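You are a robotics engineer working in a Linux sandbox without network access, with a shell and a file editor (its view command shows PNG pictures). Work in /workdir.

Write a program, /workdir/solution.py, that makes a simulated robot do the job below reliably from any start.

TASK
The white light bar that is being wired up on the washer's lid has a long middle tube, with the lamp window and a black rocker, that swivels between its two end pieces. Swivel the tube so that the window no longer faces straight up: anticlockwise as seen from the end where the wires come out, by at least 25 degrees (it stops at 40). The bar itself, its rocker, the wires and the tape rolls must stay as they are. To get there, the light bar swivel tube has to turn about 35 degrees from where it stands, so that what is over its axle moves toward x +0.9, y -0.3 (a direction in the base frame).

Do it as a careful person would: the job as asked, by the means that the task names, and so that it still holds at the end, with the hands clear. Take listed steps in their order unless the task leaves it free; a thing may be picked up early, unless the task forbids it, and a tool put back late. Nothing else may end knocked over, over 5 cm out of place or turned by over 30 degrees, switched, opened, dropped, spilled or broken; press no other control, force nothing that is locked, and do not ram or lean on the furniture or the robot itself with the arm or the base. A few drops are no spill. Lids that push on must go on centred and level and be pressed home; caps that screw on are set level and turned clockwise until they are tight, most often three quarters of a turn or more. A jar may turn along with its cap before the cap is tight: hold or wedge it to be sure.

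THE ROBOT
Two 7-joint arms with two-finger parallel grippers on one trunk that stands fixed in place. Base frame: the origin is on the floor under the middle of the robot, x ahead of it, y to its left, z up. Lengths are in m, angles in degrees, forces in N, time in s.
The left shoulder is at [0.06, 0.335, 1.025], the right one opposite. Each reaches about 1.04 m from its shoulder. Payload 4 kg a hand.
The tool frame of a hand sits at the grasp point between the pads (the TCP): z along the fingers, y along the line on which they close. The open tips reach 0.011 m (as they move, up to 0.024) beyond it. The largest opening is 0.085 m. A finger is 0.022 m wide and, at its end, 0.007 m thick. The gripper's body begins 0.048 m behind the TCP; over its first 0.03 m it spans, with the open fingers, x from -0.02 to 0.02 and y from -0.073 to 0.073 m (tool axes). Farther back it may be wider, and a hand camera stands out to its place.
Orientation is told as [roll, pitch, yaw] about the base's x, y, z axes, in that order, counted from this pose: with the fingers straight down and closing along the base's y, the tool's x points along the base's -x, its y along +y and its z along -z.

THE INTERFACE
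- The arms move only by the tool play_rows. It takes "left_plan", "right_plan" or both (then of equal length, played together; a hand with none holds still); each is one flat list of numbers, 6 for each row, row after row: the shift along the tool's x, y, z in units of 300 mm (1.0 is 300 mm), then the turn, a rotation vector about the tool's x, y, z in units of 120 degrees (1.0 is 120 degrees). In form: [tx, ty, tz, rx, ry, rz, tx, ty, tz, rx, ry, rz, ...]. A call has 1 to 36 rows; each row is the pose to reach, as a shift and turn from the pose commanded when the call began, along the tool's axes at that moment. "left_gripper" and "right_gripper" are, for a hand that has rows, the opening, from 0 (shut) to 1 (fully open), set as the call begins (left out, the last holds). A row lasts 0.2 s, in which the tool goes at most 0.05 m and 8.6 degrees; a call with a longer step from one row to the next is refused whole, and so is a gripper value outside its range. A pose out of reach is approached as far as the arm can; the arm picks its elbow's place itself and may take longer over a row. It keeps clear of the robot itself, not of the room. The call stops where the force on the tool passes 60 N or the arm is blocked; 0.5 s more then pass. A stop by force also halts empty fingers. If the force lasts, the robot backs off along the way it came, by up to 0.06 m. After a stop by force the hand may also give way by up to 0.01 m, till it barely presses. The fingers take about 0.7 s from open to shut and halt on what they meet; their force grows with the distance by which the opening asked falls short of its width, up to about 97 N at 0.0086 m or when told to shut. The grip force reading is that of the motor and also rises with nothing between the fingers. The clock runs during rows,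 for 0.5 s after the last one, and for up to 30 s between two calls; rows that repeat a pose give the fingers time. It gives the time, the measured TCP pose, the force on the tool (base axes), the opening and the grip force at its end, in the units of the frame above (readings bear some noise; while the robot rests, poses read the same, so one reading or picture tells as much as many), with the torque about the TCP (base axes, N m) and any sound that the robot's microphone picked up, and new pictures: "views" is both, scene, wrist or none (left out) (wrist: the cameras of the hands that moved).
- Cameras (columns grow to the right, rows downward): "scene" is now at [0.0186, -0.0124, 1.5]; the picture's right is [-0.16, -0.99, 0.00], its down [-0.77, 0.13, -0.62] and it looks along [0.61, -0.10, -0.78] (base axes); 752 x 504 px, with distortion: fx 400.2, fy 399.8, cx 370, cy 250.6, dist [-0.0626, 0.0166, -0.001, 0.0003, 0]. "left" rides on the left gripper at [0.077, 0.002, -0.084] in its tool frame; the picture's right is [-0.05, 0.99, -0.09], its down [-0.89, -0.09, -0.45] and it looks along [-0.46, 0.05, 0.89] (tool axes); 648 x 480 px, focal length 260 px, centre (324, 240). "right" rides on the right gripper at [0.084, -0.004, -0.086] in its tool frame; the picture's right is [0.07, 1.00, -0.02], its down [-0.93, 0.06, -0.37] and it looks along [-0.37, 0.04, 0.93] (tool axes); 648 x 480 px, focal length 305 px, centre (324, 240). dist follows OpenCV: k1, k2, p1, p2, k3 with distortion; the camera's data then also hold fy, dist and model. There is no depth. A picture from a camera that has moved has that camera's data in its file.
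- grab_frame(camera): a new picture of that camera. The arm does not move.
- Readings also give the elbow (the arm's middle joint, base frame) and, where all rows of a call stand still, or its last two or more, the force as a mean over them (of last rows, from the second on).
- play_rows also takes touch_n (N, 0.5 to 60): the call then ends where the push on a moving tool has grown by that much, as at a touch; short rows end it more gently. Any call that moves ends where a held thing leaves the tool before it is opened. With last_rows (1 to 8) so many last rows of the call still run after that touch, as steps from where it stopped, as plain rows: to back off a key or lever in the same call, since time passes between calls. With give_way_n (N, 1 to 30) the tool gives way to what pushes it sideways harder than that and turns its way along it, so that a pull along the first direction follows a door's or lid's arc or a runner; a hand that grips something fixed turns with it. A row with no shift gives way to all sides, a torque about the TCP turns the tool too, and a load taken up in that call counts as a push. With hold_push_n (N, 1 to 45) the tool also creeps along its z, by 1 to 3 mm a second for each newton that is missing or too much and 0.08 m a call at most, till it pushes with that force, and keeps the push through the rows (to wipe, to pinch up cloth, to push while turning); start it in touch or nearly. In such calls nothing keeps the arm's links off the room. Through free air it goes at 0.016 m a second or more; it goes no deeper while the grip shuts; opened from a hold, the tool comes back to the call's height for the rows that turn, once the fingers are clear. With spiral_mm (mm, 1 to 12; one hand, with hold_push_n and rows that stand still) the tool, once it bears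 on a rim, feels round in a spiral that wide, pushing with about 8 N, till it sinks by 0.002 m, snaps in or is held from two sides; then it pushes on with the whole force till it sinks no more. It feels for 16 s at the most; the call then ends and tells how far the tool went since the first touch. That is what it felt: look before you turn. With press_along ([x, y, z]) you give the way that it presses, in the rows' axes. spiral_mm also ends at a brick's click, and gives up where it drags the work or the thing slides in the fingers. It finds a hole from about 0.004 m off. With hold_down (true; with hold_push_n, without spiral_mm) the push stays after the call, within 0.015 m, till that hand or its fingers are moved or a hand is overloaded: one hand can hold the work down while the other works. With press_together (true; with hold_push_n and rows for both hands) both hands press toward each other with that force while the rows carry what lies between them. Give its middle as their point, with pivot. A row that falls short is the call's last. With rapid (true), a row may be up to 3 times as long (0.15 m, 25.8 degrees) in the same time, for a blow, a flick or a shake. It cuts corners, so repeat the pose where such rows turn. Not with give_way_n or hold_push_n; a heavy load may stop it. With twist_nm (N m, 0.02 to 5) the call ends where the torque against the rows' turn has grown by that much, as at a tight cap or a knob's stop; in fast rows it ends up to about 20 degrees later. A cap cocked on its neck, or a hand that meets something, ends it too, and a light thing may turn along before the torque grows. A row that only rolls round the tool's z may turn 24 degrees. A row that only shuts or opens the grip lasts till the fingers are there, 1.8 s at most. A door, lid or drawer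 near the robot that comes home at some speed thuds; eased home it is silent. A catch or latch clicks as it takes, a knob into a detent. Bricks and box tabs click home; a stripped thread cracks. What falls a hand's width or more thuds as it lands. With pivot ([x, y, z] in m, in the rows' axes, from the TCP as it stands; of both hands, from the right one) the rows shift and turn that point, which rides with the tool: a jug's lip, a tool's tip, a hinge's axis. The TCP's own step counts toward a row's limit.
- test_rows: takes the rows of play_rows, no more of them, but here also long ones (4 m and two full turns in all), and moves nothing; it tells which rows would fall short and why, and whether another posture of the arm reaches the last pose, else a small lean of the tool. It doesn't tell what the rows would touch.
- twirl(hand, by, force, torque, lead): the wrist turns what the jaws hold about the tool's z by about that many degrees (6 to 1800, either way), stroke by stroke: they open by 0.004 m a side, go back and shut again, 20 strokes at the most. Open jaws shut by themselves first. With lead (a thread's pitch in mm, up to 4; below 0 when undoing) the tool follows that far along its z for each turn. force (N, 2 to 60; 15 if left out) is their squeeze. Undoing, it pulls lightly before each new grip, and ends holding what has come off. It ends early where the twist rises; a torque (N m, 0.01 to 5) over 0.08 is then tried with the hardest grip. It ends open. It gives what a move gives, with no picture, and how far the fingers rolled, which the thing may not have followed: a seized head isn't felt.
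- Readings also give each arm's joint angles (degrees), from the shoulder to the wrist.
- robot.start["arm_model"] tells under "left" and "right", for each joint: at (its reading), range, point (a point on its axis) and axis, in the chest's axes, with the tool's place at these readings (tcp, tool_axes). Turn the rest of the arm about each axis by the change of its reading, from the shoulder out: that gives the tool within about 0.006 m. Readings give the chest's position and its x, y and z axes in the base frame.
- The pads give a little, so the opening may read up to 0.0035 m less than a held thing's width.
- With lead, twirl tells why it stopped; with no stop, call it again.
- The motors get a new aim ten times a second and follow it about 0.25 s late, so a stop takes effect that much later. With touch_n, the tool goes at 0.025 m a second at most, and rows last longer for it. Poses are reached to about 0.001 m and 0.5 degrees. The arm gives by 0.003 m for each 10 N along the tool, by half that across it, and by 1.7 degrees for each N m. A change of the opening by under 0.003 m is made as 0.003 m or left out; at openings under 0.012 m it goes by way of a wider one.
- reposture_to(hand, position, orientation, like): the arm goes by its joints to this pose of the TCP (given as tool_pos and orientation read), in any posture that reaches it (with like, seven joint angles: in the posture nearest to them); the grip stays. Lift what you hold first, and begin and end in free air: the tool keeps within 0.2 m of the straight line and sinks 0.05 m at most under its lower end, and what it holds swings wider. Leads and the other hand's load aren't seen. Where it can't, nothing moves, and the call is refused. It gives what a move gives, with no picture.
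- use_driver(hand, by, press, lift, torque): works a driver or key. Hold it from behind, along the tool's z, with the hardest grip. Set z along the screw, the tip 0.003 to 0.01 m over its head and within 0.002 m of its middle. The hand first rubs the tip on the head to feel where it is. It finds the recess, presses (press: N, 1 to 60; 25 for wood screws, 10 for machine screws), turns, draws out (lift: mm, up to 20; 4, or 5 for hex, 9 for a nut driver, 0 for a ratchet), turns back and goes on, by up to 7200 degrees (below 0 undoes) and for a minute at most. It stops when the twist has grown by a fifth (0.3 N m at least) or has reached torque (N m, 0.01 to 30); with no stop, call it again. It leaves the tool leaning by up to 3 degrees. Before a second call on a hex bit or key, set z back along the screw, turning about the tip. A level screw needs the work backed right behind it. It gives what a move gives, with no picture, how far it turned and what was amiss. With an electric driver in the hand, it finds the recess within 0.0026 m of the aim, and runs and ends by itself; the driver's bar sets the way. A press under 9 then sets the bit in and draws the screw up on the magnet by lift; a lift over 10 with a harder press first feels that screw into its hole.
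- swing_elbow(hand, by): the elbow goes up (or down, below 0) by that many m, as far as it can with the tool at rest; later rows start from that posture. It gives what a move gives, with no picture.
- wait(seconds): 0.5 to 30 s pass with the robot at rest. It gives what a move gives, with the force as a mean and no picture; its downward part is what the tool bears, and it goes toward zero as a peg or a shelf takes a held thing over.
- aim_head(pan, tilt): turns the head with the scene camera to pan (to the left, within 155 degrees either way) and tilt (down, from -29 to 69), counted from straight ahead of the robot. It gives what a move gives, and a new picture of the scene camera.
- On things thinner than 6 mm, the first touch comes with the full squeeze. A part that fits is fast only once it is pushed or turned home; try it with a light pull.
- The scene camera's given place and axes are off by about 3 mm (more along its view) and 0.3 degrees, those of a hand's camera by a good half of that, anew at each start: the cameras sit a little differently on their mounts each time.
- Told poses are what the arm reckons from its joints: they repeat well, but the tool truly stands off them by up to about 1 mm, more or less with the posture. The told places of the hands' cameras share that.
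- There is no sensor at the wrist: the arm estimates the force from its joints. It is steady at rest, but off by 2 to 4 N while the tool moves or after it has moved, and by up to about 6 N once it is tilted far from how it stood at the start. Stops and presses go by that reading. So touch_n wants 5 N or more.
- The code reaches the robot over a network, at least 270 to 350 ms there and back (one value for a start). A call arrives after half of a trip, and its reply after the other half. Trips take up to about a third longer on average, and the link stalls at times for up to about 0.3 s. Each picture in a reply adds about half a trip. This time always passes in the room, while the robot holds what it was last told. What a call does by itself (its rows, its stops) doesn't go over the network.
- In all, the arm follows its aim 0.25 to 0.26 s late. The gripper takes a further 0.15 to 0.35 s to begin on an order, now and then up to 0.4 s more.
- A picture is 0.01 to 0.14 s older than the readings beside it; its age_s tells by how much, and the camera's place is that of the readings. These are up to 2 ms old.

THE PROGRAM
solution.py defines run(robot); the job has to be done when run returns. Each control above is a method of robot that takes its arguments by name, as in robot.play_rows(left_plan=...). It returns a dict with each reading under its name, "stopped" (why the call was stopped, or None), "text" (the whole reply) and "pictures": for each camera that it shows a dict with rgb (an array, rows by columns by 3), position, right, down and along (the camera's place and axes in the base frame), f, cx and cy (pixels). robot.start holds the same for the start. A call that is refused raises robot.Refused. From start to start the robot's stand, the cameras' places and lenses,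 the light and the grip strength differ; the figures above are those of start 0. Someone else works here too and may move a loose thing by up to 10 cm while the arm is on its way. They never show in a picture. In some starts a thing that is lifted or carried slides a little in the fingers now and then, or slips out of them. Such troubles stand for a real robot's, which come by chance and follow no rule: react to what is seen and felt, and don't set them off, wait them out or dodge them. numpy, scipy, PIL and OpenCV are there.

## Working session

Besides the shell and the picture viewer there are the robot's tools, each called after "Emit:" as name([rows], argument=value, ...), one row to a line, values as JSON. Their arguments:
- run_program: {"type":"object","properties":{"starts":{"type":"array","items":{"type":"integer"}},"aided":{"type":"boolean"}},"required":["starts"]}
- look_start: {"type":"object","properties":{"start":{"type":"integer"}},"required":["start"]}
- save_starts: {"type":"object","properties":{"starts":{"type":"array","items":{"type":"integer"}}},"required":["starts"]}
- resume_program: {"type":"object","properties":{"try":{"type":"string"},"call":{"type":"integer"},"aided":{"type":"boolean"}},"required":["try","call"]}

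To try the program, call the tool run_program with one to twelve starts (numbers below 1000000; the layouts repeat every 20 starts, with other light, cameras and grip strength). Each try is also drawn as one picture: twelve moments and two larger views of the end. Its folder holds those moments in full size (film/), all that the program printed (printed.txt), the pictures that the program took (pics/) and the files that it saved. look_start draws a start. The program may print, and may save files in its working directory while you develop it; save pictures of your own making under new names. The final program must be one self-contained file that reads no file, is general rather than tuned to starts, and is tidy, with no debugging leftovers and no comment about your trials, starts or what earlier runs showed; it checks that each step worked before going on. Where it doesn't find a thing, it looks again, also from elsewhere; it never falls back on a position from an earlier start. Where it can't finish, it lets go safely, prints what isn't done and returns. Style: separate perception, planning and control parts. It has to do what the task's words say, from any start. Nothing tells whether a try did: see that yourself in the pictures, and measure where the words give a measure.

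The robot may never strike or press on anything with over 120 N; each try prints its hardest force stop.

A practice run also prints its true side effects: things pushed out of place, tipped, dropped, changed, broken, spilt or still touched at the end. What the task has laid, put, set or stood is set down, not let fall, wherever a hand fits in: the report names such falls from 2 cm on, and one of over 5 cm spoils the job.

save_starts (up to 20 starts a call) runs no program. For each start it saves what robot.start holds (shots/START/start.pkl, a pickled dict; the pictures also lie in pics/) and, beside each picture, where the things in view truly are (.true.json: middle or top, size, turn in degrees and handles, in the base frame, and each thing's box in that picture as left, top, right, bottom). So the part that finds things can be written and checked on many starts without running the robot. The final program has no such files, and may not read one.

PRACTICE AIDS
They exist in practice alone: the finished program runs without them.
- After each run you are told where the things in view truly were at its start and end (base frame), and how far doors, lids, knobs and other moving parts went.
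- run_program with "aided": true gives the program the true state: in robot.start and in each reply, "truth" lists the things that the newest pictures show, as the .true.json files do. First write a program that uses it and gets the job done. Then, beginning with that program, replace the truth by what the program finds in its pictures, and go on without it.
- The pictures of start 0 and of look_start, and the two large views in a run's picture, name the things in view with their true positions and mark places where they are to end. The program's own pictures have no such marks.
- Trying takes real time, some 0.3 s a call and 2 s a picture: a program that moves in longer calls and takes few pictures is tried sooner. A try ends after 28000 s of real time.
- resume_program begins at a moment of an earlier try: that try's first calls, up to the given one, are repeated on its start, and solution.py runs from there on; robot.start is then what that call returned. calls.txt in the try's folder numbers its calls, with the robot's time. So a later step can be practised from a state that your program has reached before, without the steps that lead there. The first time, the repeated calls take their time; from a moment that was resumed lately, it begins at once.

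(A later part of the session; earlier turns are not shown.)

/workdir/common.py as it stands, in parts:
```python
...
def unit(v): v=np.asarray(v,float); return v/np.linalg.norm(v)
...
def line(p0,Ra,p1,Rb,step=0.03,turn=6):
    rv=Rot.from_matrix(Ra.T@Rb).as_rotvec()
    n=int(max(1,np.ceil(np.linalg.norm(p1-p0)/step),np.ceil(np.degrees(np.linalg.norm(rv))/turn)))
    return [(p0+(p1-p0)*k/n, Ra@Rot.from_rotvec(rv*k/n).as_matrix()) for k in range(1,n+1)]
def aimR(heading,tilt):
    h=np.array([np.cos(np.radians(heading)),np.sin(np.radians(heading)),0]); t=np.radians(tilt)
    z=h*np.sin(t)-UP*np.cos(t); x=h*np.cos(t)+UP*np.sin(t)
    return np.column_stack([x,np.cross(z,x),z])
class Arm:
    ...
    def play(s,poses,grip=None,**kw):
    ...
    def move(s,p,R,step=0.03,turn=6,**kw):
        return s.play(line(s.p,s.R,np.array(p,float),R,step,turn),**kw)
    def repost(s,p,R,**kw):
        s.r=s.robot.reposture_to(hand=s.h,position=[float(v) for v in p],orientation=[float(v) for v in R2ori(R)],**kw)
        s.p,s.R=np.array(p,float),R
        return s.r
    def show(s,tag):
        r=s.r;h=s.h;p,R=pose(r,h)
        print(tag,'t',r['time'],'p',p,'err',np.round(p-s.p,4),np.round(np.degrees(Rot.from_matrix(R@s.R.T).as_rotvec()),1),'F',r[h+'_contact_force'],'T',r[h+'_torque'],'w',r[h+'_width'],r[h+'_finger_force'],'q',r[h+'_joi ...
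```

Emit:
run_program(starts=[0], aided=true)

```text
start 0: the program ran to its end; ended at 28 s after 10 calls; force stops 0; side effects: none; picture: runs/002_start0/film.png
truly, at the start (base frame, m): light bar swivel tube middle [0.842, 0.084, 0.829], turned to -0.0 degrees (shut -40.0, open 40.0); multimeter dial middle [0.293, -0.202, 0.854], turned to 0.0 degrees (shut 0.0, open 120.0); black meter probe middle [0.433, -0.129, 0.821], turned -84.0 degrees; multimeter middle [0.291, -0.186, 0.83], turned -84.0 degrees; red meter probe middle [0.436, -0.167, 0.821], turned -84.0 degrees; black wire offcut middle [0.411, -0.24, 0.815]; red wire offcut middle [0.471, -0.248, 0.815]; red test lead middle [0.515, -0.257, 0.816]; white cable offcut middle [0.548, -0.227, 0.816]; black test lead middle [0.521, -0.26, 0.816]
truly, at the end (base frame, m): light bar swivel tube middle [0.842, 0.084, 0.829], turned to -0.0 degrees (shut -40.0, open 40.0); second black tape strip middle [0.764, 0.02, 0.824], its own corners [[0.733, 0.033, 0.814], [0.798, 0.031, 0.815], [0.797, 0.032, 0.833], [0.733, 0.033, 0.834]], 12% lying open; first red tape strip middle [0.894, 0.058, 0.823], its own corners [[0.895, 0.092, 0.815], [0.908, 0.027, 0.814], [0.909, 0.027, 0.833], [0.9, 0.093, 0.832]], 13% lying open; red insulating tape roll middle [0.916, 0.056, 0.824], turned -65.0 degrees; light bar middle [0.842, 0.084, 0.828], turned -109.0 degrees; black insulating tape roll middle [0.764, 0.047, 0.824], turned -9.0 degrees; second red tape strip middle [0.936, 0.048, 0.823], its own corners [[0.912, 0.027, 0.814], [0.934, 0.081, 0.814], [0.934, 0.081, 0.832], [0.912, 0.026, 0.832]], 10% lying open; light bar rocker switch middle [0.853, 0.116, 0.841], turned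 to -12.0 degrees (shut -12.0, open 12.0); first black tape strip middle [0.746, 0.068, 0.824], its own corners [[0.779, 0.08, 0.814], [0.731, 0.037, 0.814], [0.73, 0.037, 0.834], [0.779, 0.08, 0.833]], 12% lying open; spin tub lid middle [0.863, -0.17, 0.807], turned to -0.0 degrees (shut 0.0, open 104.0); wash tub lid middle [0.834, 0.166, 0.807], turned to -0.0 degrees (shut 0.0, open 104.0); wash selector dial middle [1.065, -0.021, 0.832], turned to 0.0 degrees (shut -90.0, open 90.0); red lamp lead end middle [0.932, 0.179, 0.815], turned 25.0 degrees; red lamp lead middle [0.869, 0.2, 0.816]; black lamp lead end middle [0.795, 0.201, 0.815], turned -9.0 degrees; black lamp lead middle [0.831, 0.211, 0.815]
truly, parts that move: light bar swivel tube turns from -40 (shut) to 40 (open) degrees: -0 at the start, -0 to -0 on the way, -0 at the end; multimeter dial turns from 0 (shut) to 120 (open) degrees: 0 at the start, 0 to 0 on the way, 0 at the end; light bar rocker switch turns from -12 (shut) to 12 (open) degrees: -12 at the start, -12 to -12 on the way, -12 at the end; spin tub lid turns from 0 (shut) to 104 (open) degrees: -0 at the start, -0 to -0 on the way, -0 at the end; wash tub lid turns from 0 (shut) to 104 (open) degrees: -0 at the start, -0 to -0 on the way, -0 at the end; wash selector dial turns from -90 (shut) to 90 (open) degrees: 0 at the start, 0 to 0 on the way, 0 at the end
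ot': [0.842, 0.084, 0.828], 'now': -0.0, 'shut_open': [-40.0, 40.0]}
rep t 8.6 p [ 0.6211 -0.034   1.0776] err [-0.0005  0.0001 -0.0004] [-0.2  0.1 -0. ] F [0.8, -0.3, -2.0] T [0.04, -0.23, 0.11] w 0.0853 0.1 q [48.6, 20.5, 29.6, 91.0, -23.3, 32.6, 19.3]
time: 8.6
left_tool_pos: [0.4131, 0.2023, 1.1192]
left_orientation: [0.0, 0.0, 0.0]
left_contact_force: [-0.5, 1.3, 0.9]
left_torque: [-0.2, -0.07, -0.03]
left_width: 0.0853
left_finger_force: 0.1
left_joint angles: [-1.6, 9.9, -26.1, 83.3, 4.3, 87.8, 155.7]
left_elbow: [0.129, 0.3381, 1.4397]
right_tool_pos: [0.6211, -0.034, 1.0776]
right_orientation: [0.2, 39.8, -151.7]
right_contact_force: [0.8, -0.3, -2.0]
right_torque: [0.04, -0.23, 0.11]
right_width: 0.0853
right_finger_force: 0.1
right_joint angles: [48.6, 20.5, 29.6, 91.0, -23.3, 32.6, 19.3]
right_elbow: [0.1641, -0.2208, 1.4182]
chest position: [0.0001, 0.0001, 1.0247]
chest axes: [[1.0, 0.0, 0.0], [0.0, 1.0, 0.0], [0.0, 0.0, 1.0]]
head pan, tilt: [5.7, 40.0]
m t 11.3 p [0.7371 0.0275 0.9477] err [ 0.0009  0.0002 -0.0003] [ 0.1  0.2 -0.2] F [1.2, -1.4, -2.9] T [0.33, -0.25, 0.29] w 0.0853 0.1 q [35.0, 42.3, 13.1, 80.9, -35.3, 14.6, 29.9]
m t 14.3 p [0.7759 0.1066 0.887 ] err [-0.0001 -0.0006 -0.001 ] [-0.   0.1 -0. ] F [-0.1, 0.4, 0.4] T [0.06, -0.19, 0.02] w 0.0853 0.1 q [58.9, 81.3, 78.1, 28.7, -33.8, 62.2, -60.3]
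m t 18.5 p [0.8213 0.028  0.8883] err [-0.0008  0.0006  0.0003] [ 0.3 -0.1  0.2] F [1.8, -2.7, -3.8] T [0.53, -0.1, 0.29] w 0.0853 0.0 q [1.0, 74.4, -42.8, 35.4, -4.8, 49.9, 68.0]
m t 20.1 p [ 0.8467 -0.0235  0.8887] err [0.0001 0.0001 0.0007] [0.1 0.1 0.2] F [1.7, -3.4, -4.9] T [0.78, -0.17, 0.33] w 0.0853 0.0 q [-6.6, 80.1, -51.1, 34.1, -9.3, 50.5, 80.3]
time: 20.1
left_tool_pos: [0.4132, 0.2019, 1.1192]
left_orientation: [0.0, 0.0, -0.1]
left_contact_force: [0.0, 0.3, 0.0]
left_torque: [-0.14, -0.02, 0.1]
left_width: 0.0853
left_finger_force: 0.0
left_joint angles: [-1.5, 9.9, -26.1, 83.2, 4.3, 87.8, 155.7]
left_elbow: [0.13, 0.338, 1.4399]
right_tool_pos: [0.8467, -0.0235, 0.8887]
right_orientation: [-0.2, 60.1, -109.3]
right_contact_force: [1.7, -3.4, -4.9]
right_torque: [0.78, -0.17, 0.33]
right_width: 0.0853
right_finger_force: 0.0
right_joint angles: [-6.6, 80.1, -51.1, 34.1, -9.3, 50.5, 80.3]
right_elbow: [0.47, -0.3863, 1.102]
right joints allow a turn about the tool's z of: [270.0, -110.0]
chest position: [0.0001, 0.0, 1.0247]
chest axes: [[1.0, -0.0001, 0.0], [0.0001, 1.0, 0.0], [0.0, 0.0, 1.0]]
head pan, tilt: [5.7, 40.0]
```

```bash
cd /workdir; ls runs/002_start0 runs/002_start0/pics runs/002_start0/film; cat runs/002_start0/calls.txt | cut -c1-200; python3 - <<'E'
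import pickle
S=pickle.load(open('/workdir/runs/002_start0/shots.pkl','rb'))
seen={}
for s in S:
    for t in s['truth']: seen[t['name']]=t
for k,t in seen.items():
    if 'meter' in k or 'offcut' in k or 'test lead' in k: continue
    print(t)
print(S[1].keys())
E
```

```text
runs/002_start0:
calls.txt
film
film.png
pics
printed.txt
shots.pkl
solution.py

runs/002_start0/film:
00_0s.png
01_1s.png
02_9s.png
03_11s.png
04_14s.png
05_18s.png
06_18s.png
07_20s.png
08_23s.png
09_25s.png
10_27s.png
11_28s.png

runs/002_start0/pics:
000_left.json
000_left.png
000_right.json
000_right.png
000_scene.json
000_scene.png
001_scene.json
001_scene.png
004_right.json
004_right.png
005_right.json
005_right.png
005_scene.json
005_scene.png
006_right.json
006_right.png
006_scene.json
006_scene.png
007_right.json
007_right.png
007_scene.json
007_scene.png
008_right.json
008_right.png
008_scene.json
008_scene.png
009_right.json
009_right.png
009_scene.json
009_scene.png
010_right.json
010_right.png
010_scene.json
010_scene.png
011_right.json
011_right.png
011_scene.json
011_scene.png
1 1.4 s aim_head
2 8.6 s reposture_to
3 8.9 s grab_frame
4 11.3 s play_rows
5 14.3 s play_rows
6 18.5 s play_rows
7 20.1 s play_rows
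8 22.6 s play_rows
9 24.9 s play_rows
10 27.2 s play_rows
{'name': 'light bar swivel tube', 'centre': [0.842, 0.084, 0.829], 'handles': [[0.835, 0.064, 0.828]], 'moves': 'turns', 'axis': [-0.33, -0.94, 0.0], 'pivot': [0.842, 0.084, 0.828], 'now': -0.0, 'shut_open': [-40.0, 40.0]}
{'name': 'second black tape strip', 'centre': [0.764, 0.02, 0.824], 'corners': [[0.797, 0.032, 0.822], [0.733, 0.033, 0.814], [0.738, 0.024, 0.831], [0.788, 0.021, 0.831]], 'top_z': 0.834, 'own_corners': [[0.733, 0.033, 0.814], [0.798, 0.031, 0.815], [0.797, 0.032, 0.833], [0.733, 0.033, 0.834]], 'lies_open': 0.12}
{'name': 'first black tape strip', 'centre': [0.746, 0.068, 0.824], 'corners': [[0.779, 0.08, 0.833], [0.768, 0.083, 0.834], [0.729, 0.05, 0.831], [0.73, 0.037, 0.817]], 'top_z': 0.835, 'own_corners': [[0.779, 0.08, 0.814], [0.731, 0.037, 0.814], [0.73, 0.037, 0.834], [0.779, 0.08, 0.833]], 'lies_open': 0.12}
{'name': 'black insulating tape roll', 'centre': [0.764, 0.047, 0.824], 'size': [0.072, 0.072, 0.021], 'yaw': -9.0, 'tilt': 0, 'foot_top_z': [0.814, 0.835]}
{'name': 'light bar', 'centre': [0.842, 0.084, 0.828], 'size': [0.223, 0.031, 0.027], 'yaw': -109.0, 'tilt': 0, 'foot_top_z': [0.814, 0.841]}
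{'name': 'light bar rocker switch', 'centre': [0.853, 0.116, 0.841], 'moves': 'turns', 'axis': [-0.33, -0.94, 0.0], 'pivot': [0.853, 0.116, 0.841], 'now': -12.0, 'shut_open': [-12.0, 12.0]}
{'name': 'first red tape strip', 'centre': [0.894, 0.058, 0.823], 'corners': [[0.909, 0.027, 0.833], [0.9, 0.093, 0.832], [0.895, 0.092, 0.815], [0.898, 0.032, 0.83]], 'top_z': 0.833, 'own_corners': [[0.895, 0.092, 0.815], [0.908, 0.027, 0.814], [0.909, 0.027, 0.833], [0.9, 0.093, 0.832]], 'lies_open': 0.13}
{'name': 'spin tub lid', 'centre': [0.863, -0.17, 0.807], 'handles': [[0.727, -0.165, 0.838]], 'moves': 'turns', 'axis': [-0.1, 1.0, 0.0], 'pivot': [1.017, -0.136, 0.812], 'now': -0.0, 'shut_open': [0.0, 104.0]}
{'name': 'wash tub lid', 'centre': [0.834, 0.166, 0.807], 'handles': [[0.676, 0.12, 0.803]], 'moves': 'turns', 'axis': [-0.1, 1.0, 0.0], 'pivot': [0.989, 0.151, 0.812], 'now': -0.0, 'shut_open': [0.0, 104.0]}
{'name': 'red insulating tape roll', 'centre': [0.916, 0.056, 0.824], 'size': [0.06, 0.06, 0.02], 'yaw': -65.0, 'tilt': 0, 'foot_top_z': [0.814, 0.834]}
{'name': 'black cable wire end', 'centre': [0.793, 0.201, 0.815], 'size': [0.002, 0.002, 0.027], 'yaw': -9.0, 'tilt': 90, 'foot_top_z': [0.814, 0.816]}
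{'name': 'black lamp lead end', 'centre': [0.795, 0.201, 0.815], 'size': [0.002, 0.002, 0.027], 'yaw': -9.0, 'tilt': 90, 'foot_top_z': [0.814, 0.816]}
{'name': 'black lamp lead', 'centre': [0.831, 0.211, 0.815], 'corners': [[0.859, 0.175, 0.817], [0.807, 0.231, 0.815], [0.798, 0.214, 0.815], [0.859, 0.175, 0.817]], 'top_z': 0.817}
{'name': 'black cable wire', 'centre': [0.804, 0.231, 0.815], 'corners': [[0.819, 0.237, 0.816], [0.807, 0.24, 0.815], [0.796, 0.214, 0.815], [0.796, 0.214, 0.815]], 'top_z': 0.816}
{'name': 'red lamp lead', 'centre': [0.869, 0.2, 0.816], 'corners': [[0.921, 0.198, 0.815], [0.833, 0.207, 0.816], [0.847, 0.177, 0.817], [0.926, 0.191, 0.815]], 'top_z': 0.817}
{'name': 'red cable wire', 'centre': [0.787, 0.245, 0.815], 'corners': [[0.82, 0.239, 0.816], [0.753, 0.246, 0.815], [0.753, 0.246, 0.815], [0.82, 0.239, 0.816]], 'top_z': 0.816}
{'name': 'red cable wire end', 'centre': [0.742, 0.252, 0.815], 'size': [0.002, 0.002, 0.027], 'yaw': -119.0, 'tilt': 90, 'foot_top_z': [0.814, 0.816]}
{'name': 'white cable end', 'centre': [0.828, 0.233, 0.816], 'size': [0.004, 0.004, 0.017], 'yaw': -116.0, 'tilt': 90, 'foot_top_z': [0.814, 0.818]}
{'name': 'red lamp lead end', 'centre': [0.932, 0.179, 0.815], 'size': [0.002, 0.002, 0.027], 'yaw': 25.0, 'tilt': 91, 'foot_top_z': [0.814, 0.816]}
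{'name': 'second red tape strip', 'centre': [0.936, 0.048, 0.823], 'corners': [[0.943, 0.07, 0.814], [0.934, 0.081, 0.832], [0.912, 0.026, 0.832], [0.929, 0.029, 0.814]], 'top_z': 0.832, 'own_corners': [[0.912, 0.027, 0.814], [0.934, 0.081, 0.814], [0.934, 0.081, 0.832], [0.912, 0.026, 0.832]], 'lies_open': 0.1}
{'name': 'wash selector dial', 'centre': [1.065, -0.021, 0.832], 'handles': [[1.062, -0.021, 0.842]], 'moves': 'turns', 'axis': [0.16, 0.02, -0.99], 'pivot': [1.065, -0.021, 0.822], 'now': 0.0, 'shut_open': [-90.0, 90.0]}
dict_keys(['stopped', 'text', 'taken', 'truth', 'pictures'])
```

View /workdir/runs/002_start0/film.png

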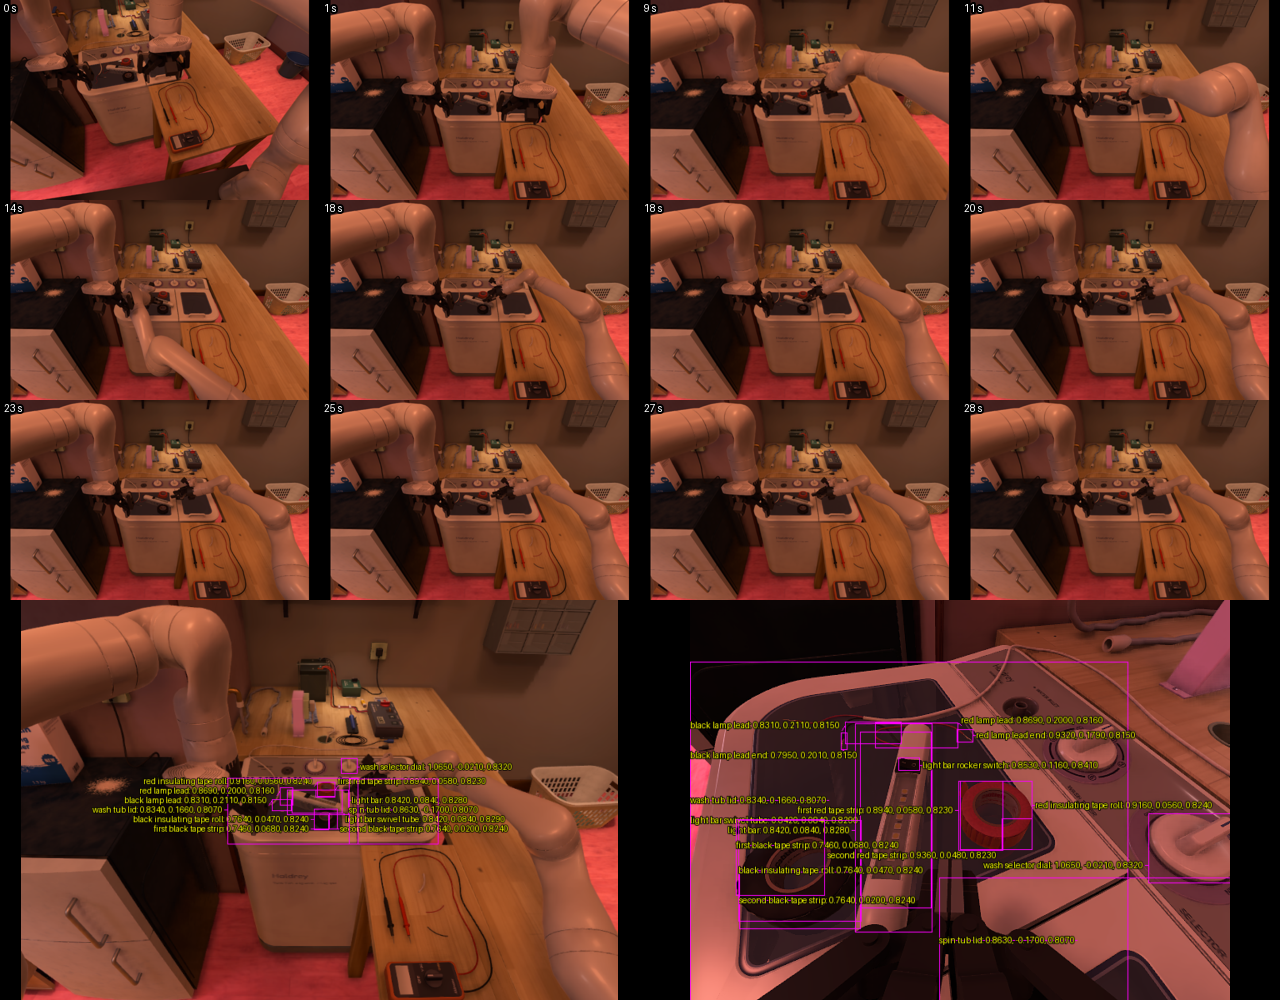

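```bash
cd /workdir; cat > mont.py <<'E'
import sys
from PIL import Image
out,cols=sys.argv[1],int(sys.argv[2]); ims=[Image.open(f) for f in sys.argv[3:]]
w=max(i.width for i in ims);h=max(i.height for i in ims)
M=Image.new('RGB',(w*cols,h*((len(ims)+cols-1)//cols)))
for k,i in enumerate(ims): M.paste(i,(w*(k%cols),h*(k//cols)))
M.save(out)
E
cd runs/002_start0/pics; python3 /workdir/mont.py /tmp/a.png 2 004_right.png 005_right.png 006_right.png 007_right.png 008_right.png 009_right.png
```

```text
(no output)
```

View /tmp/a.png

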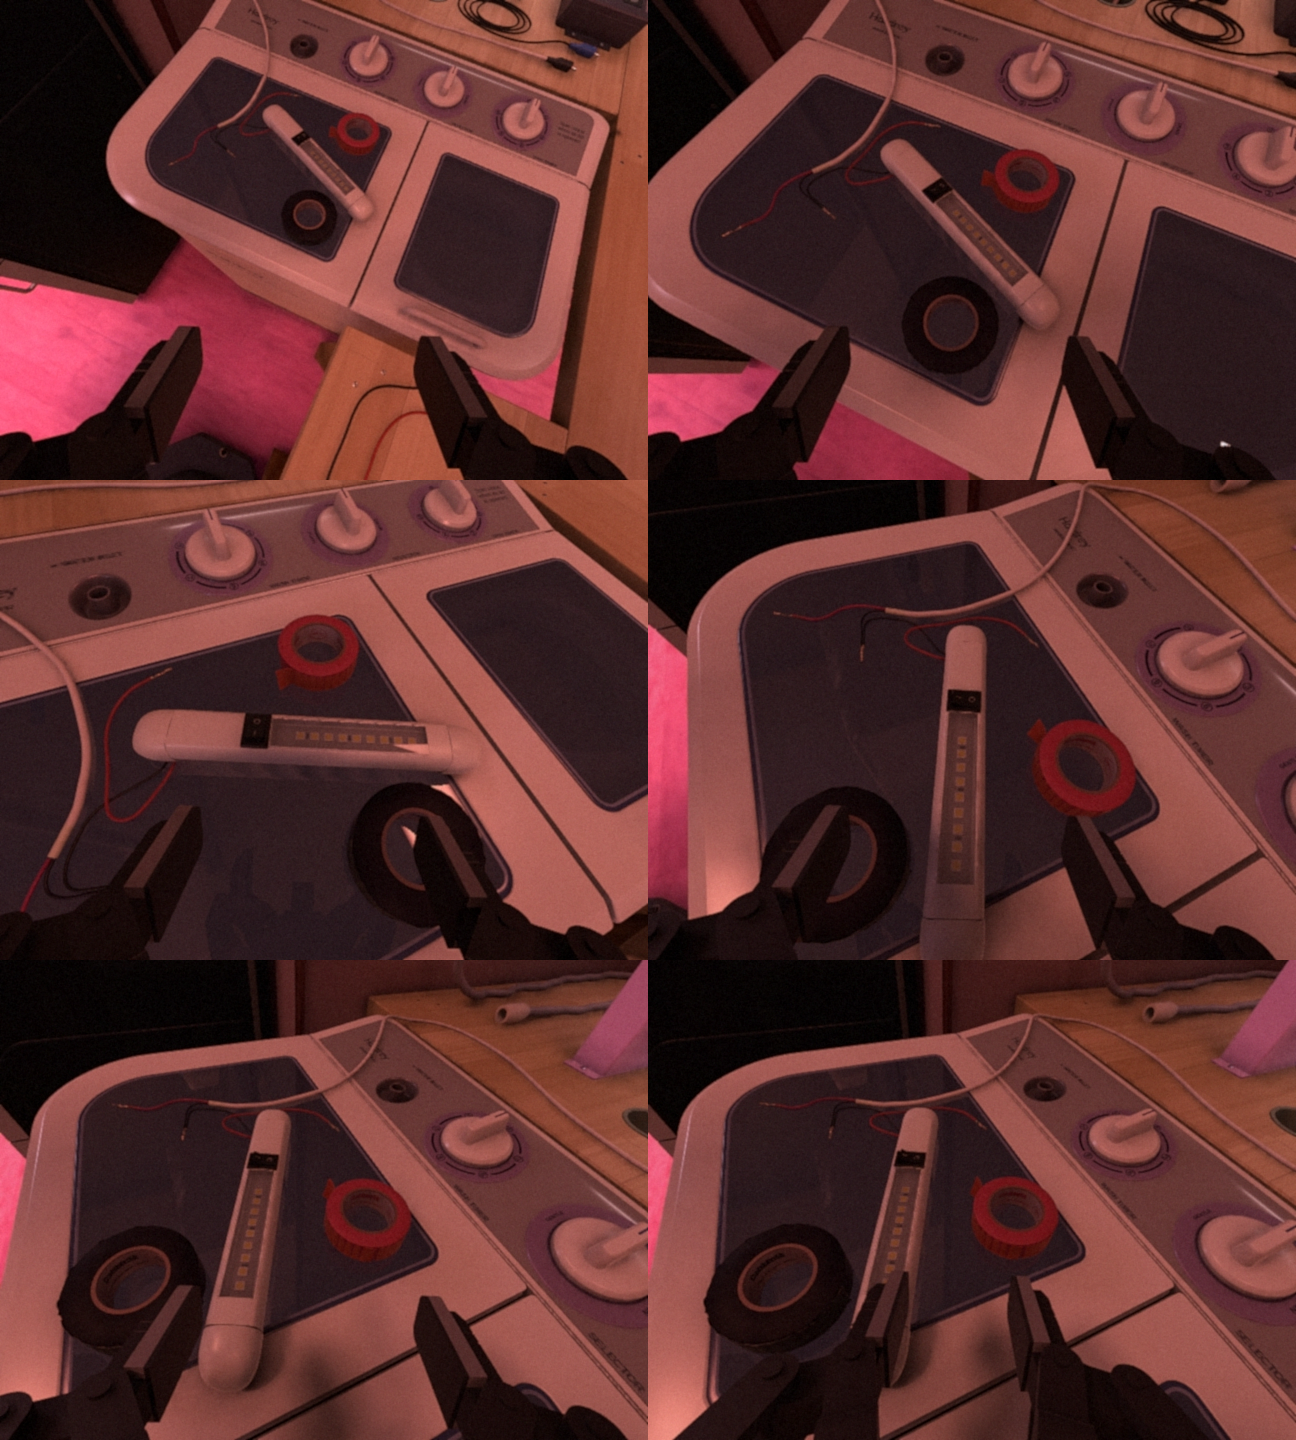

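```bash
cd /workdir; cat > t3.py <<'E'
import pickle,numpy as np,cv2
from common import *
S=pickle.load(open('/workdir/runs/002_start0/shots.pkl','rb'))
c=np.array([0.842,0.084,0.828]);a=np.array([np.cos(np.radians(70.8)),np.sin(np.radians(70.8)),0]);p=np.cross(a,UP)
def proj(pic,P):
    d=P-pic['position']; z=d@pic['along']
    return np.stack([d@pic['right']/z*pic['f']+pic['cx'],d@pic['down']/z*pic['f']+pic['cy']],-1)
out=[]
for i,z in [(2,0.012),(3,0.012),(4,0.012),(4,0.0)]:
    pic=S[i]['pictures']['right']
    u,v=np.meshgrid(np.arange(-130,130,0.2)/1000,np.arange(-30,30,0.2)/1000)
    P=c-u[...,None]*a-v[...,None]*p+z*UP
    m=proj(pic,P).astype(np.float32)-0.5
    im=cv2.remap(pic['rgb'],m[...,0],m[...,1],cv2.INTER_CUBIC)
    im=np.clip(im*np.array([1.4,2.3,2.5]),0,255).astype(np.uint8)
    for k in range(0,1300,50): cv2.line(im,(k,0),(k,20 if (k-650)%250==0 else 8),(0,255,0),1)
    for k in range(0,300,50): cv2.line(im,(0,k),(10,k),(0,255,0),1)
    out.append(im)
cv2.imwrite('/tmp/a.png',np.vstack(out)[...,::-1])
E
python3 t3.py
```

```text
(no output)
```

View /tmp/a.png

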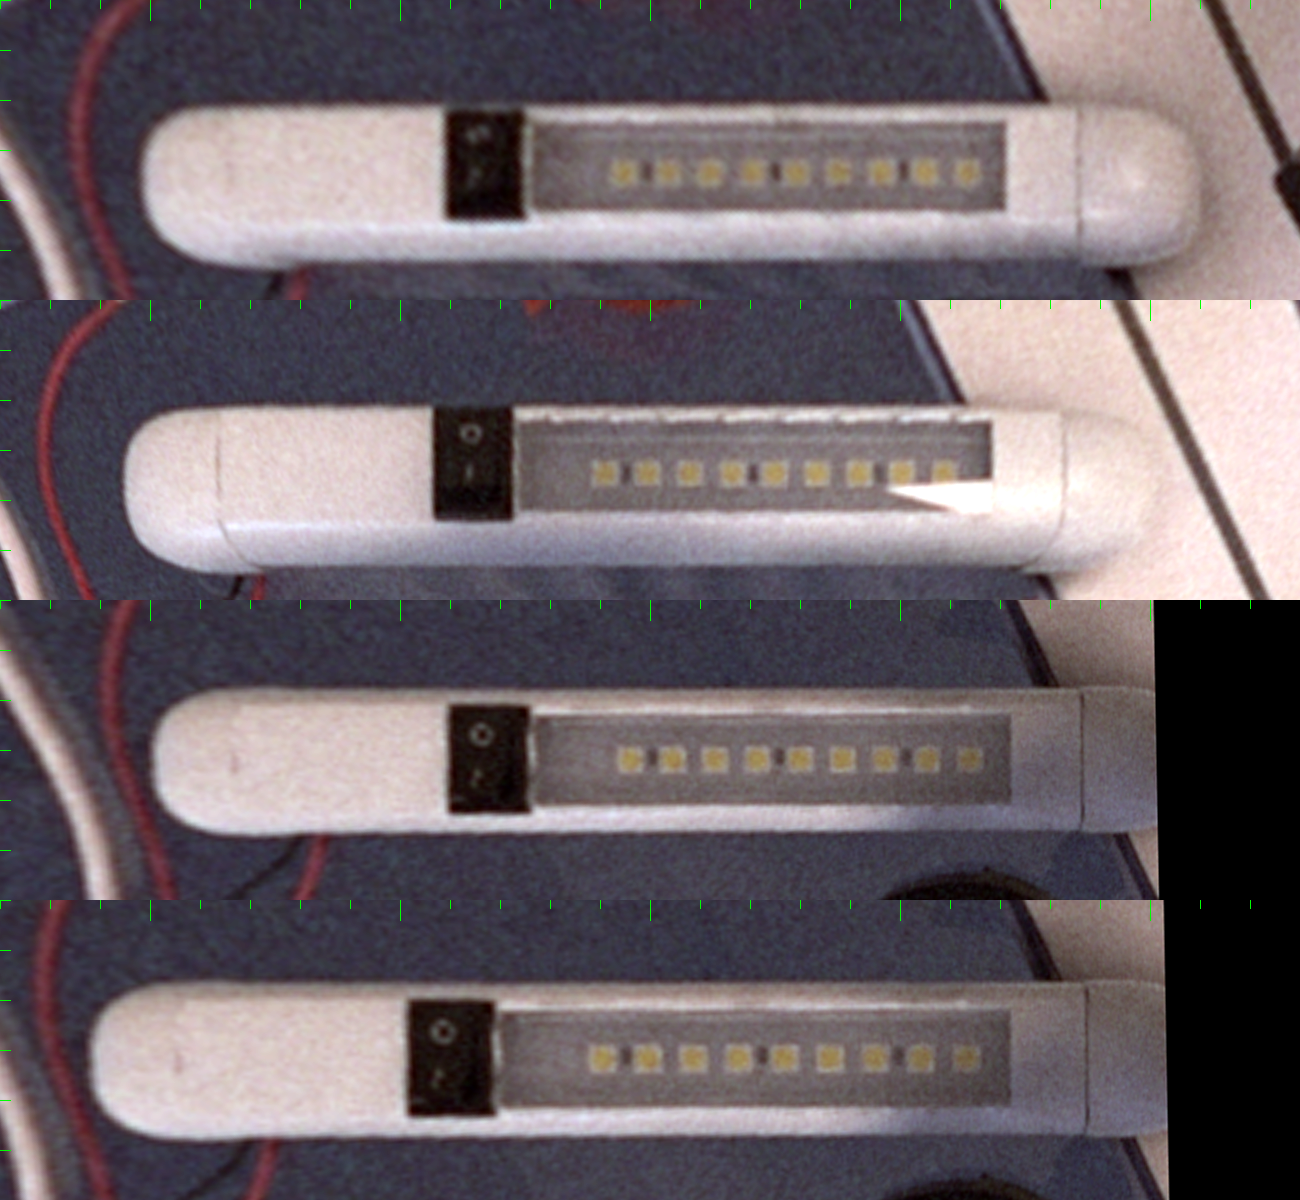

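```bash
cd /workdir; cat >> common.py <<'E'
def gripPose(c,a,s0,lam,phi,d,tip=0.0235):
    Q=Rot.from_rotvec(a*np.radians(phi)).as_matrix()
    R=aimR(np.degrees(np.arctan2(a[1],a[0])),lam)
    off=a*s0-UP*d-tip*R[:,2]+0.011*R[:,0]
    return c+Q@off,Q@R
def truth(r,name):
    for t in r.get('truth',[]):
        if t['name']==name: return t
def tell(r):
    t=truth(r,'light bar swivel tube'); b=truth(r,'light bar'); k=truth(r,'light bar rocker switch'); bl=truth(r,'black insulating tape roll')
    print('    TRUTH tube',t and (t['now'],t['pivot']),'bar',b and (b['centre'],b['yaw'],b['tilt'],b['foot_top_z']),'rocker',k and (k['centre'],k['now']),'roll',bl and bl['centre'])
E
cat common.py > solution.py; cat >> solution.py <<'E'
def run(robot):
    T=truth(robot.start,'light bar swivel tube')
    c=np.array(T['pivot']); a=-unit(T['axis']); p=np.cross(a,UP)
    arm=Arm(robot,'right')
    d=c-np.array([0.06,-0.335,0]); hd=np.degrees(np.arctan2(d[1],d[0])); h=unit([d[0],d[1],0])
    r=robot.aim_head(pan=float(np.degrees(np.arctan2(c[1],c[0]))),tilt=40.)
    arm.repost(c-0.25*h+0.25*UP,aimR(hd,40))
    lam=42; s0=0.0; dd=0.004; f0=-18; f1=0
    P,R=gripPose(c,a,s0,lam,f0,-0.05)
    r=arm.move(P,R,grip=0.042/0.085,views='wrist'); arm.show('pre'); tell(r); print(truth(r,'light bar'))
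    for k in range(2):
        P,R=gripPose(c,a,s0,lam,f0,dd)
        r=arm.move(P,R,step=0.006,turn=3,views='wrist'); arm.show('down'); tell(r)
        r=arm.play([(P,R)]*5,grip=0.024/0.085,views='wrist'); arm.show('grip'); tell(r)
        for g0,g1 in [(f0,(f0+f1)/2),((f0+f1)/2,f1)]:
            r=arm.play([gripPose(c,a,s0,lam,f,dd) for f in list(np.linspace(g0,g1,6)[1:])+[g1]*2],views='wrist'); arm.show('turn'); tell(r)
        r=arm.play([(arm.p,arm.R)]*4,grip=0.042/0.085,views='wrist'); arm.show('open'); tell(r)
    r=arm.move(*gripPose(c,a,s0,lam,f1,-0.05),step=0.01,views='wrist'); arm.show('up'); tell(r)
E
```

```text
(no output)
```

Emit:
run_program(starts=[12], aided=true)

```text
start 12: the program ran to its end; ended at 39 s after 14 calls; force stops 0; side effects: none; picture: runs/003_start12/film.png
truly, at the start (base frame, m): light bar swivel tube middle [0.8, -0.113, 0.813], turned to -0.0 degrees (shut -40.0, open 40.0); white cable offcut middle [0.47, -0.369, 0.801]; black test lead middle [0.439, -0.396, 0.801]; red test lead middle [0.433, -0.393, 0.801]; red wire offcut middle [0.393, -0.377, 0.8]; red meter probe middle [0.37, -0.294, 0.806], turned -93.0 degrees; black meter probe middle [0.372, -0.257, 0.806], turned -93.0 degrees; black wire offcut middle [0.336, -0.361, 0.8]; multimeter dial middle [0.227, -0.307, 0.837], turned to 0.0 degrees (shut 0.0, open 120.0); multimeter middle [0.228, -0.291, 0.814], turned -93.0 degrees; second black tape strip middle [0.716, -0.162, 0.808], its own corners [[0.687, -0.144, 0.799], [0.748, -0.154, 0.799], [0.748, -0.154, 0.817], [0.687, -0.144, 0.817]], 9% lying open; spin tub lid middle [0.782, -0.361, 0.792], turned to -0.0 degrees (shut 0.0, open 104.0); black insulating tape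 roll middle [0.72, -0.136, 0.808], turned -18.0 degrees; first black tape strip middle [0.706, -0.114, 0.808], its own corners [[0.738, -0.107, 0.799], [0.687, -0.142, 0.799], [0.686, -0.142, 0.817], [0.738, -0.107, 0.817]], 8% lying open
truly, at the end (base frame, m): light bar swivel tube middle [0.797, -0.112, 0.813], turned to -22.2 degrees (shut -40.0, open 40.0); light bar rocker switch middle [0.817, -0.085, 0.825], turned to -12.0 degrees (shut -12.0, open 12.0); light bar middle [0.797, -0.112, 0.812], turned -118.0 degrees; first red tape strip middle [0.848, -0.145, 0.808], its own corners [[0.864, -0.114, 0.799], [0.856, -0.176, 0.799], [0.856, -0.177, 0.816], [0.864, -0.114, 0.816]], 10% lying open; black insulating tape roll middle [0.72, -0.136, 0.808], turned -18.0 degrees; red insulating tape roll middle [0.868, -0.15, 0.808], turned -73.0 degrees; first black tape strip middle [0.706, -0.114, 0.808], its own corners [[0.738, -0.107, 0.799], [0.687, -0.142, 0.799], [0.686, -0.142, 0.817], [0.738, -0.107, 0.817]], 8% lying open; second black tape strip middle [0.716, -0.162, 0.808], its own corners [[0.687, -0.144, 0.799], [0.748, -0.154, 0.799], [0.748, -0.154, 0.817], [0.687, -0.144, 0.817]], 9% lying open; second red tape strip middle [0.885, -0.16, 0.808], its own corners [[0.858, -0.177, 0.799], [0.887, -0.129, 0.799], [0.887, -0.129, 0.816], [0.858, -0.177, 0.816]], 9% lying open; wash tub lid middle [0.805, -0.032, 0.792], turned to -0.0 degrees (shut 0.0, open 104.0); red lamp lead middle [0.841, -0.004, 0.8]; black lamp lead end middle [0.773, 0.008, 0.799], turned -16.0 degrees; black cable wire end middle [0.771, 0.008, 0.799], turned -16.0 degrees; black lamp lead middle [0.807, 0.014, 0.8]; red lamp lead end middle [0.9, -0.034, 0.799],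 turned 20.0 degrees; white cable end middle [0.809, 0.034, 0.801], turned -125.0 degrees
truly, parts that move: light bar swivel tube turns from -40 (shut) to 40 (open) degrees: -0 at the start, -22.2 to -0 on the way, -22.2 at the end; multimeter dial turns from 0 (shut) to 120 (open) degrees: 0 at the start, 0 to 0 on the way, 0 at the end; spin tub lid turns from 0 (shut) to 104 (open) degrees: -0 at the start, -0 to -0 on the way, -0 at the end; light bar rocker switch turns from -12 (shut) to 12 (open) degrees: -12 at the start, -12 to -12 on the way, -12 at the end; wash tub lid turns from 0 (shut) to 104 (open) degrees: -0 at the start, -0 to -0 on the way, -0 at the end
.136, 0.808]
open t 24.8 p [ 0.7966 -0.1194  0.8342] err [0.0002 0.0003 0.0004] [-0.2 -0.2  0.1] F [1.6, 0.1, 0.3] T [-0.08, 0.24, -0.06] w 0.0424 0.0 q [-18.2, 74.4, -60.0, 58.2, 29.1, 40.9, 48.0]
    TRUTH tube (-13.7, [0.799, -0.112, 0.813]) bar ([0.799, -0.112, 0.812], -118.0, 0, [0.799, 0.825]) rocker ([0.817, -0.084, 0.825], -12.0) roll [0.72, -0.136, 0.808]
down t 27.2 p [ 0.7905 -0.1162  0.8327] err [-0.0003  0.0004 -0.0001] [-0.   0.1 -0.1] F [-0.1, 0.9, 0.1] T [-0.06, 0.0, -0.27] w 0.0424 0.1 q [-15.8, 64.6, -45.9, 77.0, 37.9, 14.3, 39.7]
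    TRUTH tube (-13.7, [0.799, -0.112, 0.813]) bar ([0.799, -0.112, 0.812], -118.0, 0, [0.799, 0.825]) rocker ([0.817, -0.084, 0.825], -12.0) roll [0.72, -0.136, 0.808]
grip t 30.1 p [ 0.7907 -0.1164  0.833 ] err [-0.0001  0.0002  0.0002] [-0.   0.1 -0.1] F [-0.3, 0.7, 0.2] T [-0.04, -0.04, -0.27] w 0.03 60.7 q [-15.8, 64.6, -45.9, 76.9, 37.8, 14.4, 39.7]
    TRUTH tube (-13.7, [0.799, -0.112, 0.813]) bar ([0.799, -0.112, 0.812], -118.0, 0, [0.799, 0.825]) rocker ([0.818, -0.085, 0.825], -12.0) roll [0.72, -0.136, 0.808]
turn t 32.5 p [ 0.7937 -0.1185  0.8347] err [ 0.0001 -0.0004  0.0011] [ 0.1 -0.1 -0.2] F [2.2, 0.9, 2.7] T [-0.1, 0.27, 0.03] w 0.03 60.8 q [-18.5, 69.9, -55.0, 68.4, 33.6, 27.9, 44.7]
    TRUTH tube (-15.7, [0.8, -0.113, 0.814]) bar ([0.8, -0.113, 0.813], -118.0, 7, [0.798, 0.828]) rocker ([0.82, -0.086, 0.826], -12.0) roll [0.72, -0.136, 0.808]
turn t 34.8 p [ 0.7958 -0.12    0.8352] err [-0.0006 -0.0003  0.0014] [ 0.1 -0.2  0. ] F [0.0, -0.5, 2.4] T [0.09, 0.06, -0.08] w 0.03 60.4 q [-18.4, 74.4, -60.0, 58.3, 28.6, 40.7, 48.3]
    TRUTH tube (-22.2, [0.799, -0.113, 0.814]) bar ([0.799, -0.113, 0.814], -118.0, 10, [0.798, 0.829]) rocker ([0.821, -0.087, 0.825], -12.0) roll [0.72, -0.136, 0.808]
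open t 37.0 p [ 0.7962 -0.1199  0.8338] err [-0.0002 -0.0002 -0.    ] [ 0.2 -0.1  0. ] F [0.5, 0.1, -0.4] T [0.12, 0.18, -0.07] w 0.0424 0.0 q [-18.4, 74.6, -60.0, 58.3, 28.7, 40.6, 48.4]
    TRUTH tube (-22.2, [0.797, -0.112, 0.813]) bar ([0.797, -0.112, 0.812], -118.0, 0, [0.799, 0.825]) rocker ([0.817, -0.085, 0.825], -12.0) roll [0.72, -0.136, 0.808]
up t 39.1 p [ 0.7963 -0.1192  0.8882] err [-0.0001  0.0005  0.0004] [ 0.1 -0.2  0. ] F [1.3, 0.6, -1.0] T [0.07, 0.14, -0.13] w 0.0424 0.1 q [-18.0, 70.1, -60.8, 56.5, 26.8, 45.3, 47.0]
    TRUTH tube (-22.2, [0.797, -0.112, 0.813]) bar ([0.797, -0.112, 0.812], -118.0, 0, [0.799, 0.825]) rocker ([0.817, -0.085, 0.825], -12.0) roll [0.72, -0.136, 0.808]
```

```bash
cd /workdir/runs/003_start12; head -12 printed.txt | cut -c1-190; ls pics | grep png | tr '\n' ' '; cd pics; python3 /workdir/mont.py /tmp/a.png 2 005_right.png 007_right.png 010_right.png 014_right.png 2>&1 | tail -1
```

```text
pre t 12.7 p [ 0.7762 -0.1095  0.8839] err [ 0.0002 -0.0007 -0.0003] [-0.1 -0.1 -0.1] F [0.3, 0.8, -0.5] T [-0.05, 0.04, -0.2] w 0.0416 0.0 q [-16.0, 58.5, -46.7, 79.3, 34.2, 16.8, 39.5]
    TRUTH tube (-0.0, [0.8, -0.113, 0.813]) bar ([0.8, -0.113, 0.812], -118.0, 0, [0.799, 0.825]) rocker ([0.816, -0.083, 0.826], -12.0) roll [0.72, -0.136, 0.808]
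{'name': 'light bar', 'centre': [0.8, -0.113, 0.812], 'size': [0.218, 0.03, 0.027], 'yaw': -118.0, 'tilt': 0, 'foot_top_z': [0.799, 0.825]}
down t 15.7 p [ 0.79   -0.1169  0.8326] err [-0.0008 -0.0003 -0.0002] [-0.  -0.1  0. ] F [1.0, 1.0, 0.1] T [-0.04, 0.1, 0.0] w 0.0416 0.2 q [-15.6, 64.3, -45.1, 77.2, 35.7, 13.8, 41.5]
    TRUTH tube (-0.0, [0.8, -0.113, 0.813]) bar ([0.8, -0.113, 0.812], -118.0, 0, [0.799, 0.825]) rocker ([0.816, -0.083, 0.826], -12.0) roll [0.72, -0.136, 0.808]
grip t 18.0 p [ 0.7905 -0.1169  0.8334] err [-0.0003 -0.0003  0.0006] [ 0.  -0.3  0. ] F [1.1, 1.4, 3.2] T [-0.15, 0.05, 0.1] w 0.0297 43.9 q [-15.6, 64.2, -45.0, 77.3, 35.7, 13.4, 41.5]
    TRUTH tube (-0.2, [0.8, -0.112, 0.813]) bar ([0.8, -0.112, 0.812], -118.0, 0, [0.799, 0.825]) rocker ([0.816, -0.083, 0.826], -12.0) roll [0.72, -0.136, 0.808]
turn t 20.3 p [ 0.7927 -0.1183  0.8344] err [-0.0009 -0.0002  0.0008] [-0.2 -0.2  0.1] F [-0.2, 0.4, 2.3] T [-0.15, 0.01, -0.18] w 0.0297 44.8 q [-18.6, 69.9, -55.1, 68.5, 34.1, 27.9, 44.6]
    TRUTH tube (-7.6, [0.8, -0.112, 0.813]) bar ([0.8, -0.112, 0.812], -118.0, 2, [0.798, 0.826]) rocker ([0.817, -0.084, 0.826], -12.0) roll [0.72, -0.136, 0.808]
turn t 22.7 p [ 0.7963 -0.1204  0.8352] err [-0.0001 -0.0007  0.0014] [-0.1 -0.2  0.1] F [0.6, -1.0, 3.1] T [-0.03, 0.19, 0.05] w 0.0297 44.9 q [-18.3, 74.4, -60.0, 58.2, 29.1, 41.0, 48.1]
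    TRUTH tube (-13.6, [0.8, -0.113, 0.813]) bar ([0.8, -0.113, 0.813], -118.0, 5, [0.798, 0.827]) rocker ([0.819, -0.085, 0.826], -12.0) roll [0.72, -0.136, 0.808]
open t 24.8 p [ 0.7966 -0.1194  0.8342] err [0.0002 0.0003 0.0004] [-0.2 -0.2  0.1] F [1.6, 0.1, 0.3] T [-0.08, 0.24, -0.06] w 0.0424 0.0 q [-18.2, 74.4, -60.0, 58.2, 29.1, 40.9, 48.0]
000_left.png 000_right.png 000_scene.png 001_scene.png 004_right.png 005_right.png 007_right.png 008_right.png 009_right.png 011_right.png 012_right.png 013_right.png 015_right.png 016_right.png 017_right.png 019_right.png FileNotFoundError: [Errno 2] No such file or directory: '010_right.png'
```

Emit:
save_starts(starts=[20,21,22,23,24,25,26,27,28,29,30,31,32,33,34,35,36,37,38,39])

```text
shots/20: start.pkl, pics/000_scene.true.json, pics/000_right.true.json, pics/000_left.true.json
shots/21: start.pkl, pics/000_scene.true.json, pics/000_right.true.json, pics/000_left.true.json
shots/22: start.pkl, pics/000_scene.true.json, pics/000_right.true.json, pics/000_left.true.json
shots/23: start.pkl, pics/000_scene.true.json, pics/000_right.true.json, pics/000_left.true.json
shots/24: start.pkl, pics/000_scene.true.json, pics/000_right.true.json, pics/000_left.true.json
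shots/25: start.pkl, pics/000_scene.true.json, pics/000_right.true.json, pics/000_left.true.json
shots/26: start.pkl, pics/000_scene.true.json, pics/000_right.true.json, pics/000_left.true.json
shots/27: start.pkl, pics/000_scene.true.json, pics/000_right.true.json, pics/000_left.true.json
shots/28: start.pkl, pics/000_scene.true.json, pics/000_right.true.json, pics/000_left.true.json
shots/29: start.pkl, pics/000_scene.true.json, pics/000_right.true.json, pics/000_left.true.json
shots/30: start.pkl, pics/000_scene.true.json, pics/000_right.true.json, pics/000_left.true.json
shots/31: start.pkl, pics/000_scene.true.json, pics/000_right.true.json, pics/000_left.true.json
shots/32: start.pkl, pics/000_scene.true.json, pics/000_right.true.json, pics/000_left.true.json
shots/33: start.pkl, pics/000_scene.true.json, pics/000_right.true.json, pics/000_left.true.json
shots/34: start.pkl, pics/000_scene.true.json, pics/000_right.true.json, pics/000_left.true.json
shots/35: start.pkl, pics/000_scene.true.json, pics/000_right.true.json, pics/000_left.true.json
shots/36: start.pkl, pics/000_scene.true.json, pics/000_right.true.json, pics/000_left.true.json
shots/37: start.pkl, pics/000_scene.true.json, pics/000_right.true.json, pics/000_left.true.json
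shots/38: start.pkl, pics/000_scene.true.json, pics/000_right.true.json, pics/000_left.true.json
shots/39: start.pkl, pics/000_scene.true.json, pics/000_right.true.json, pics/000_left.true.json
```

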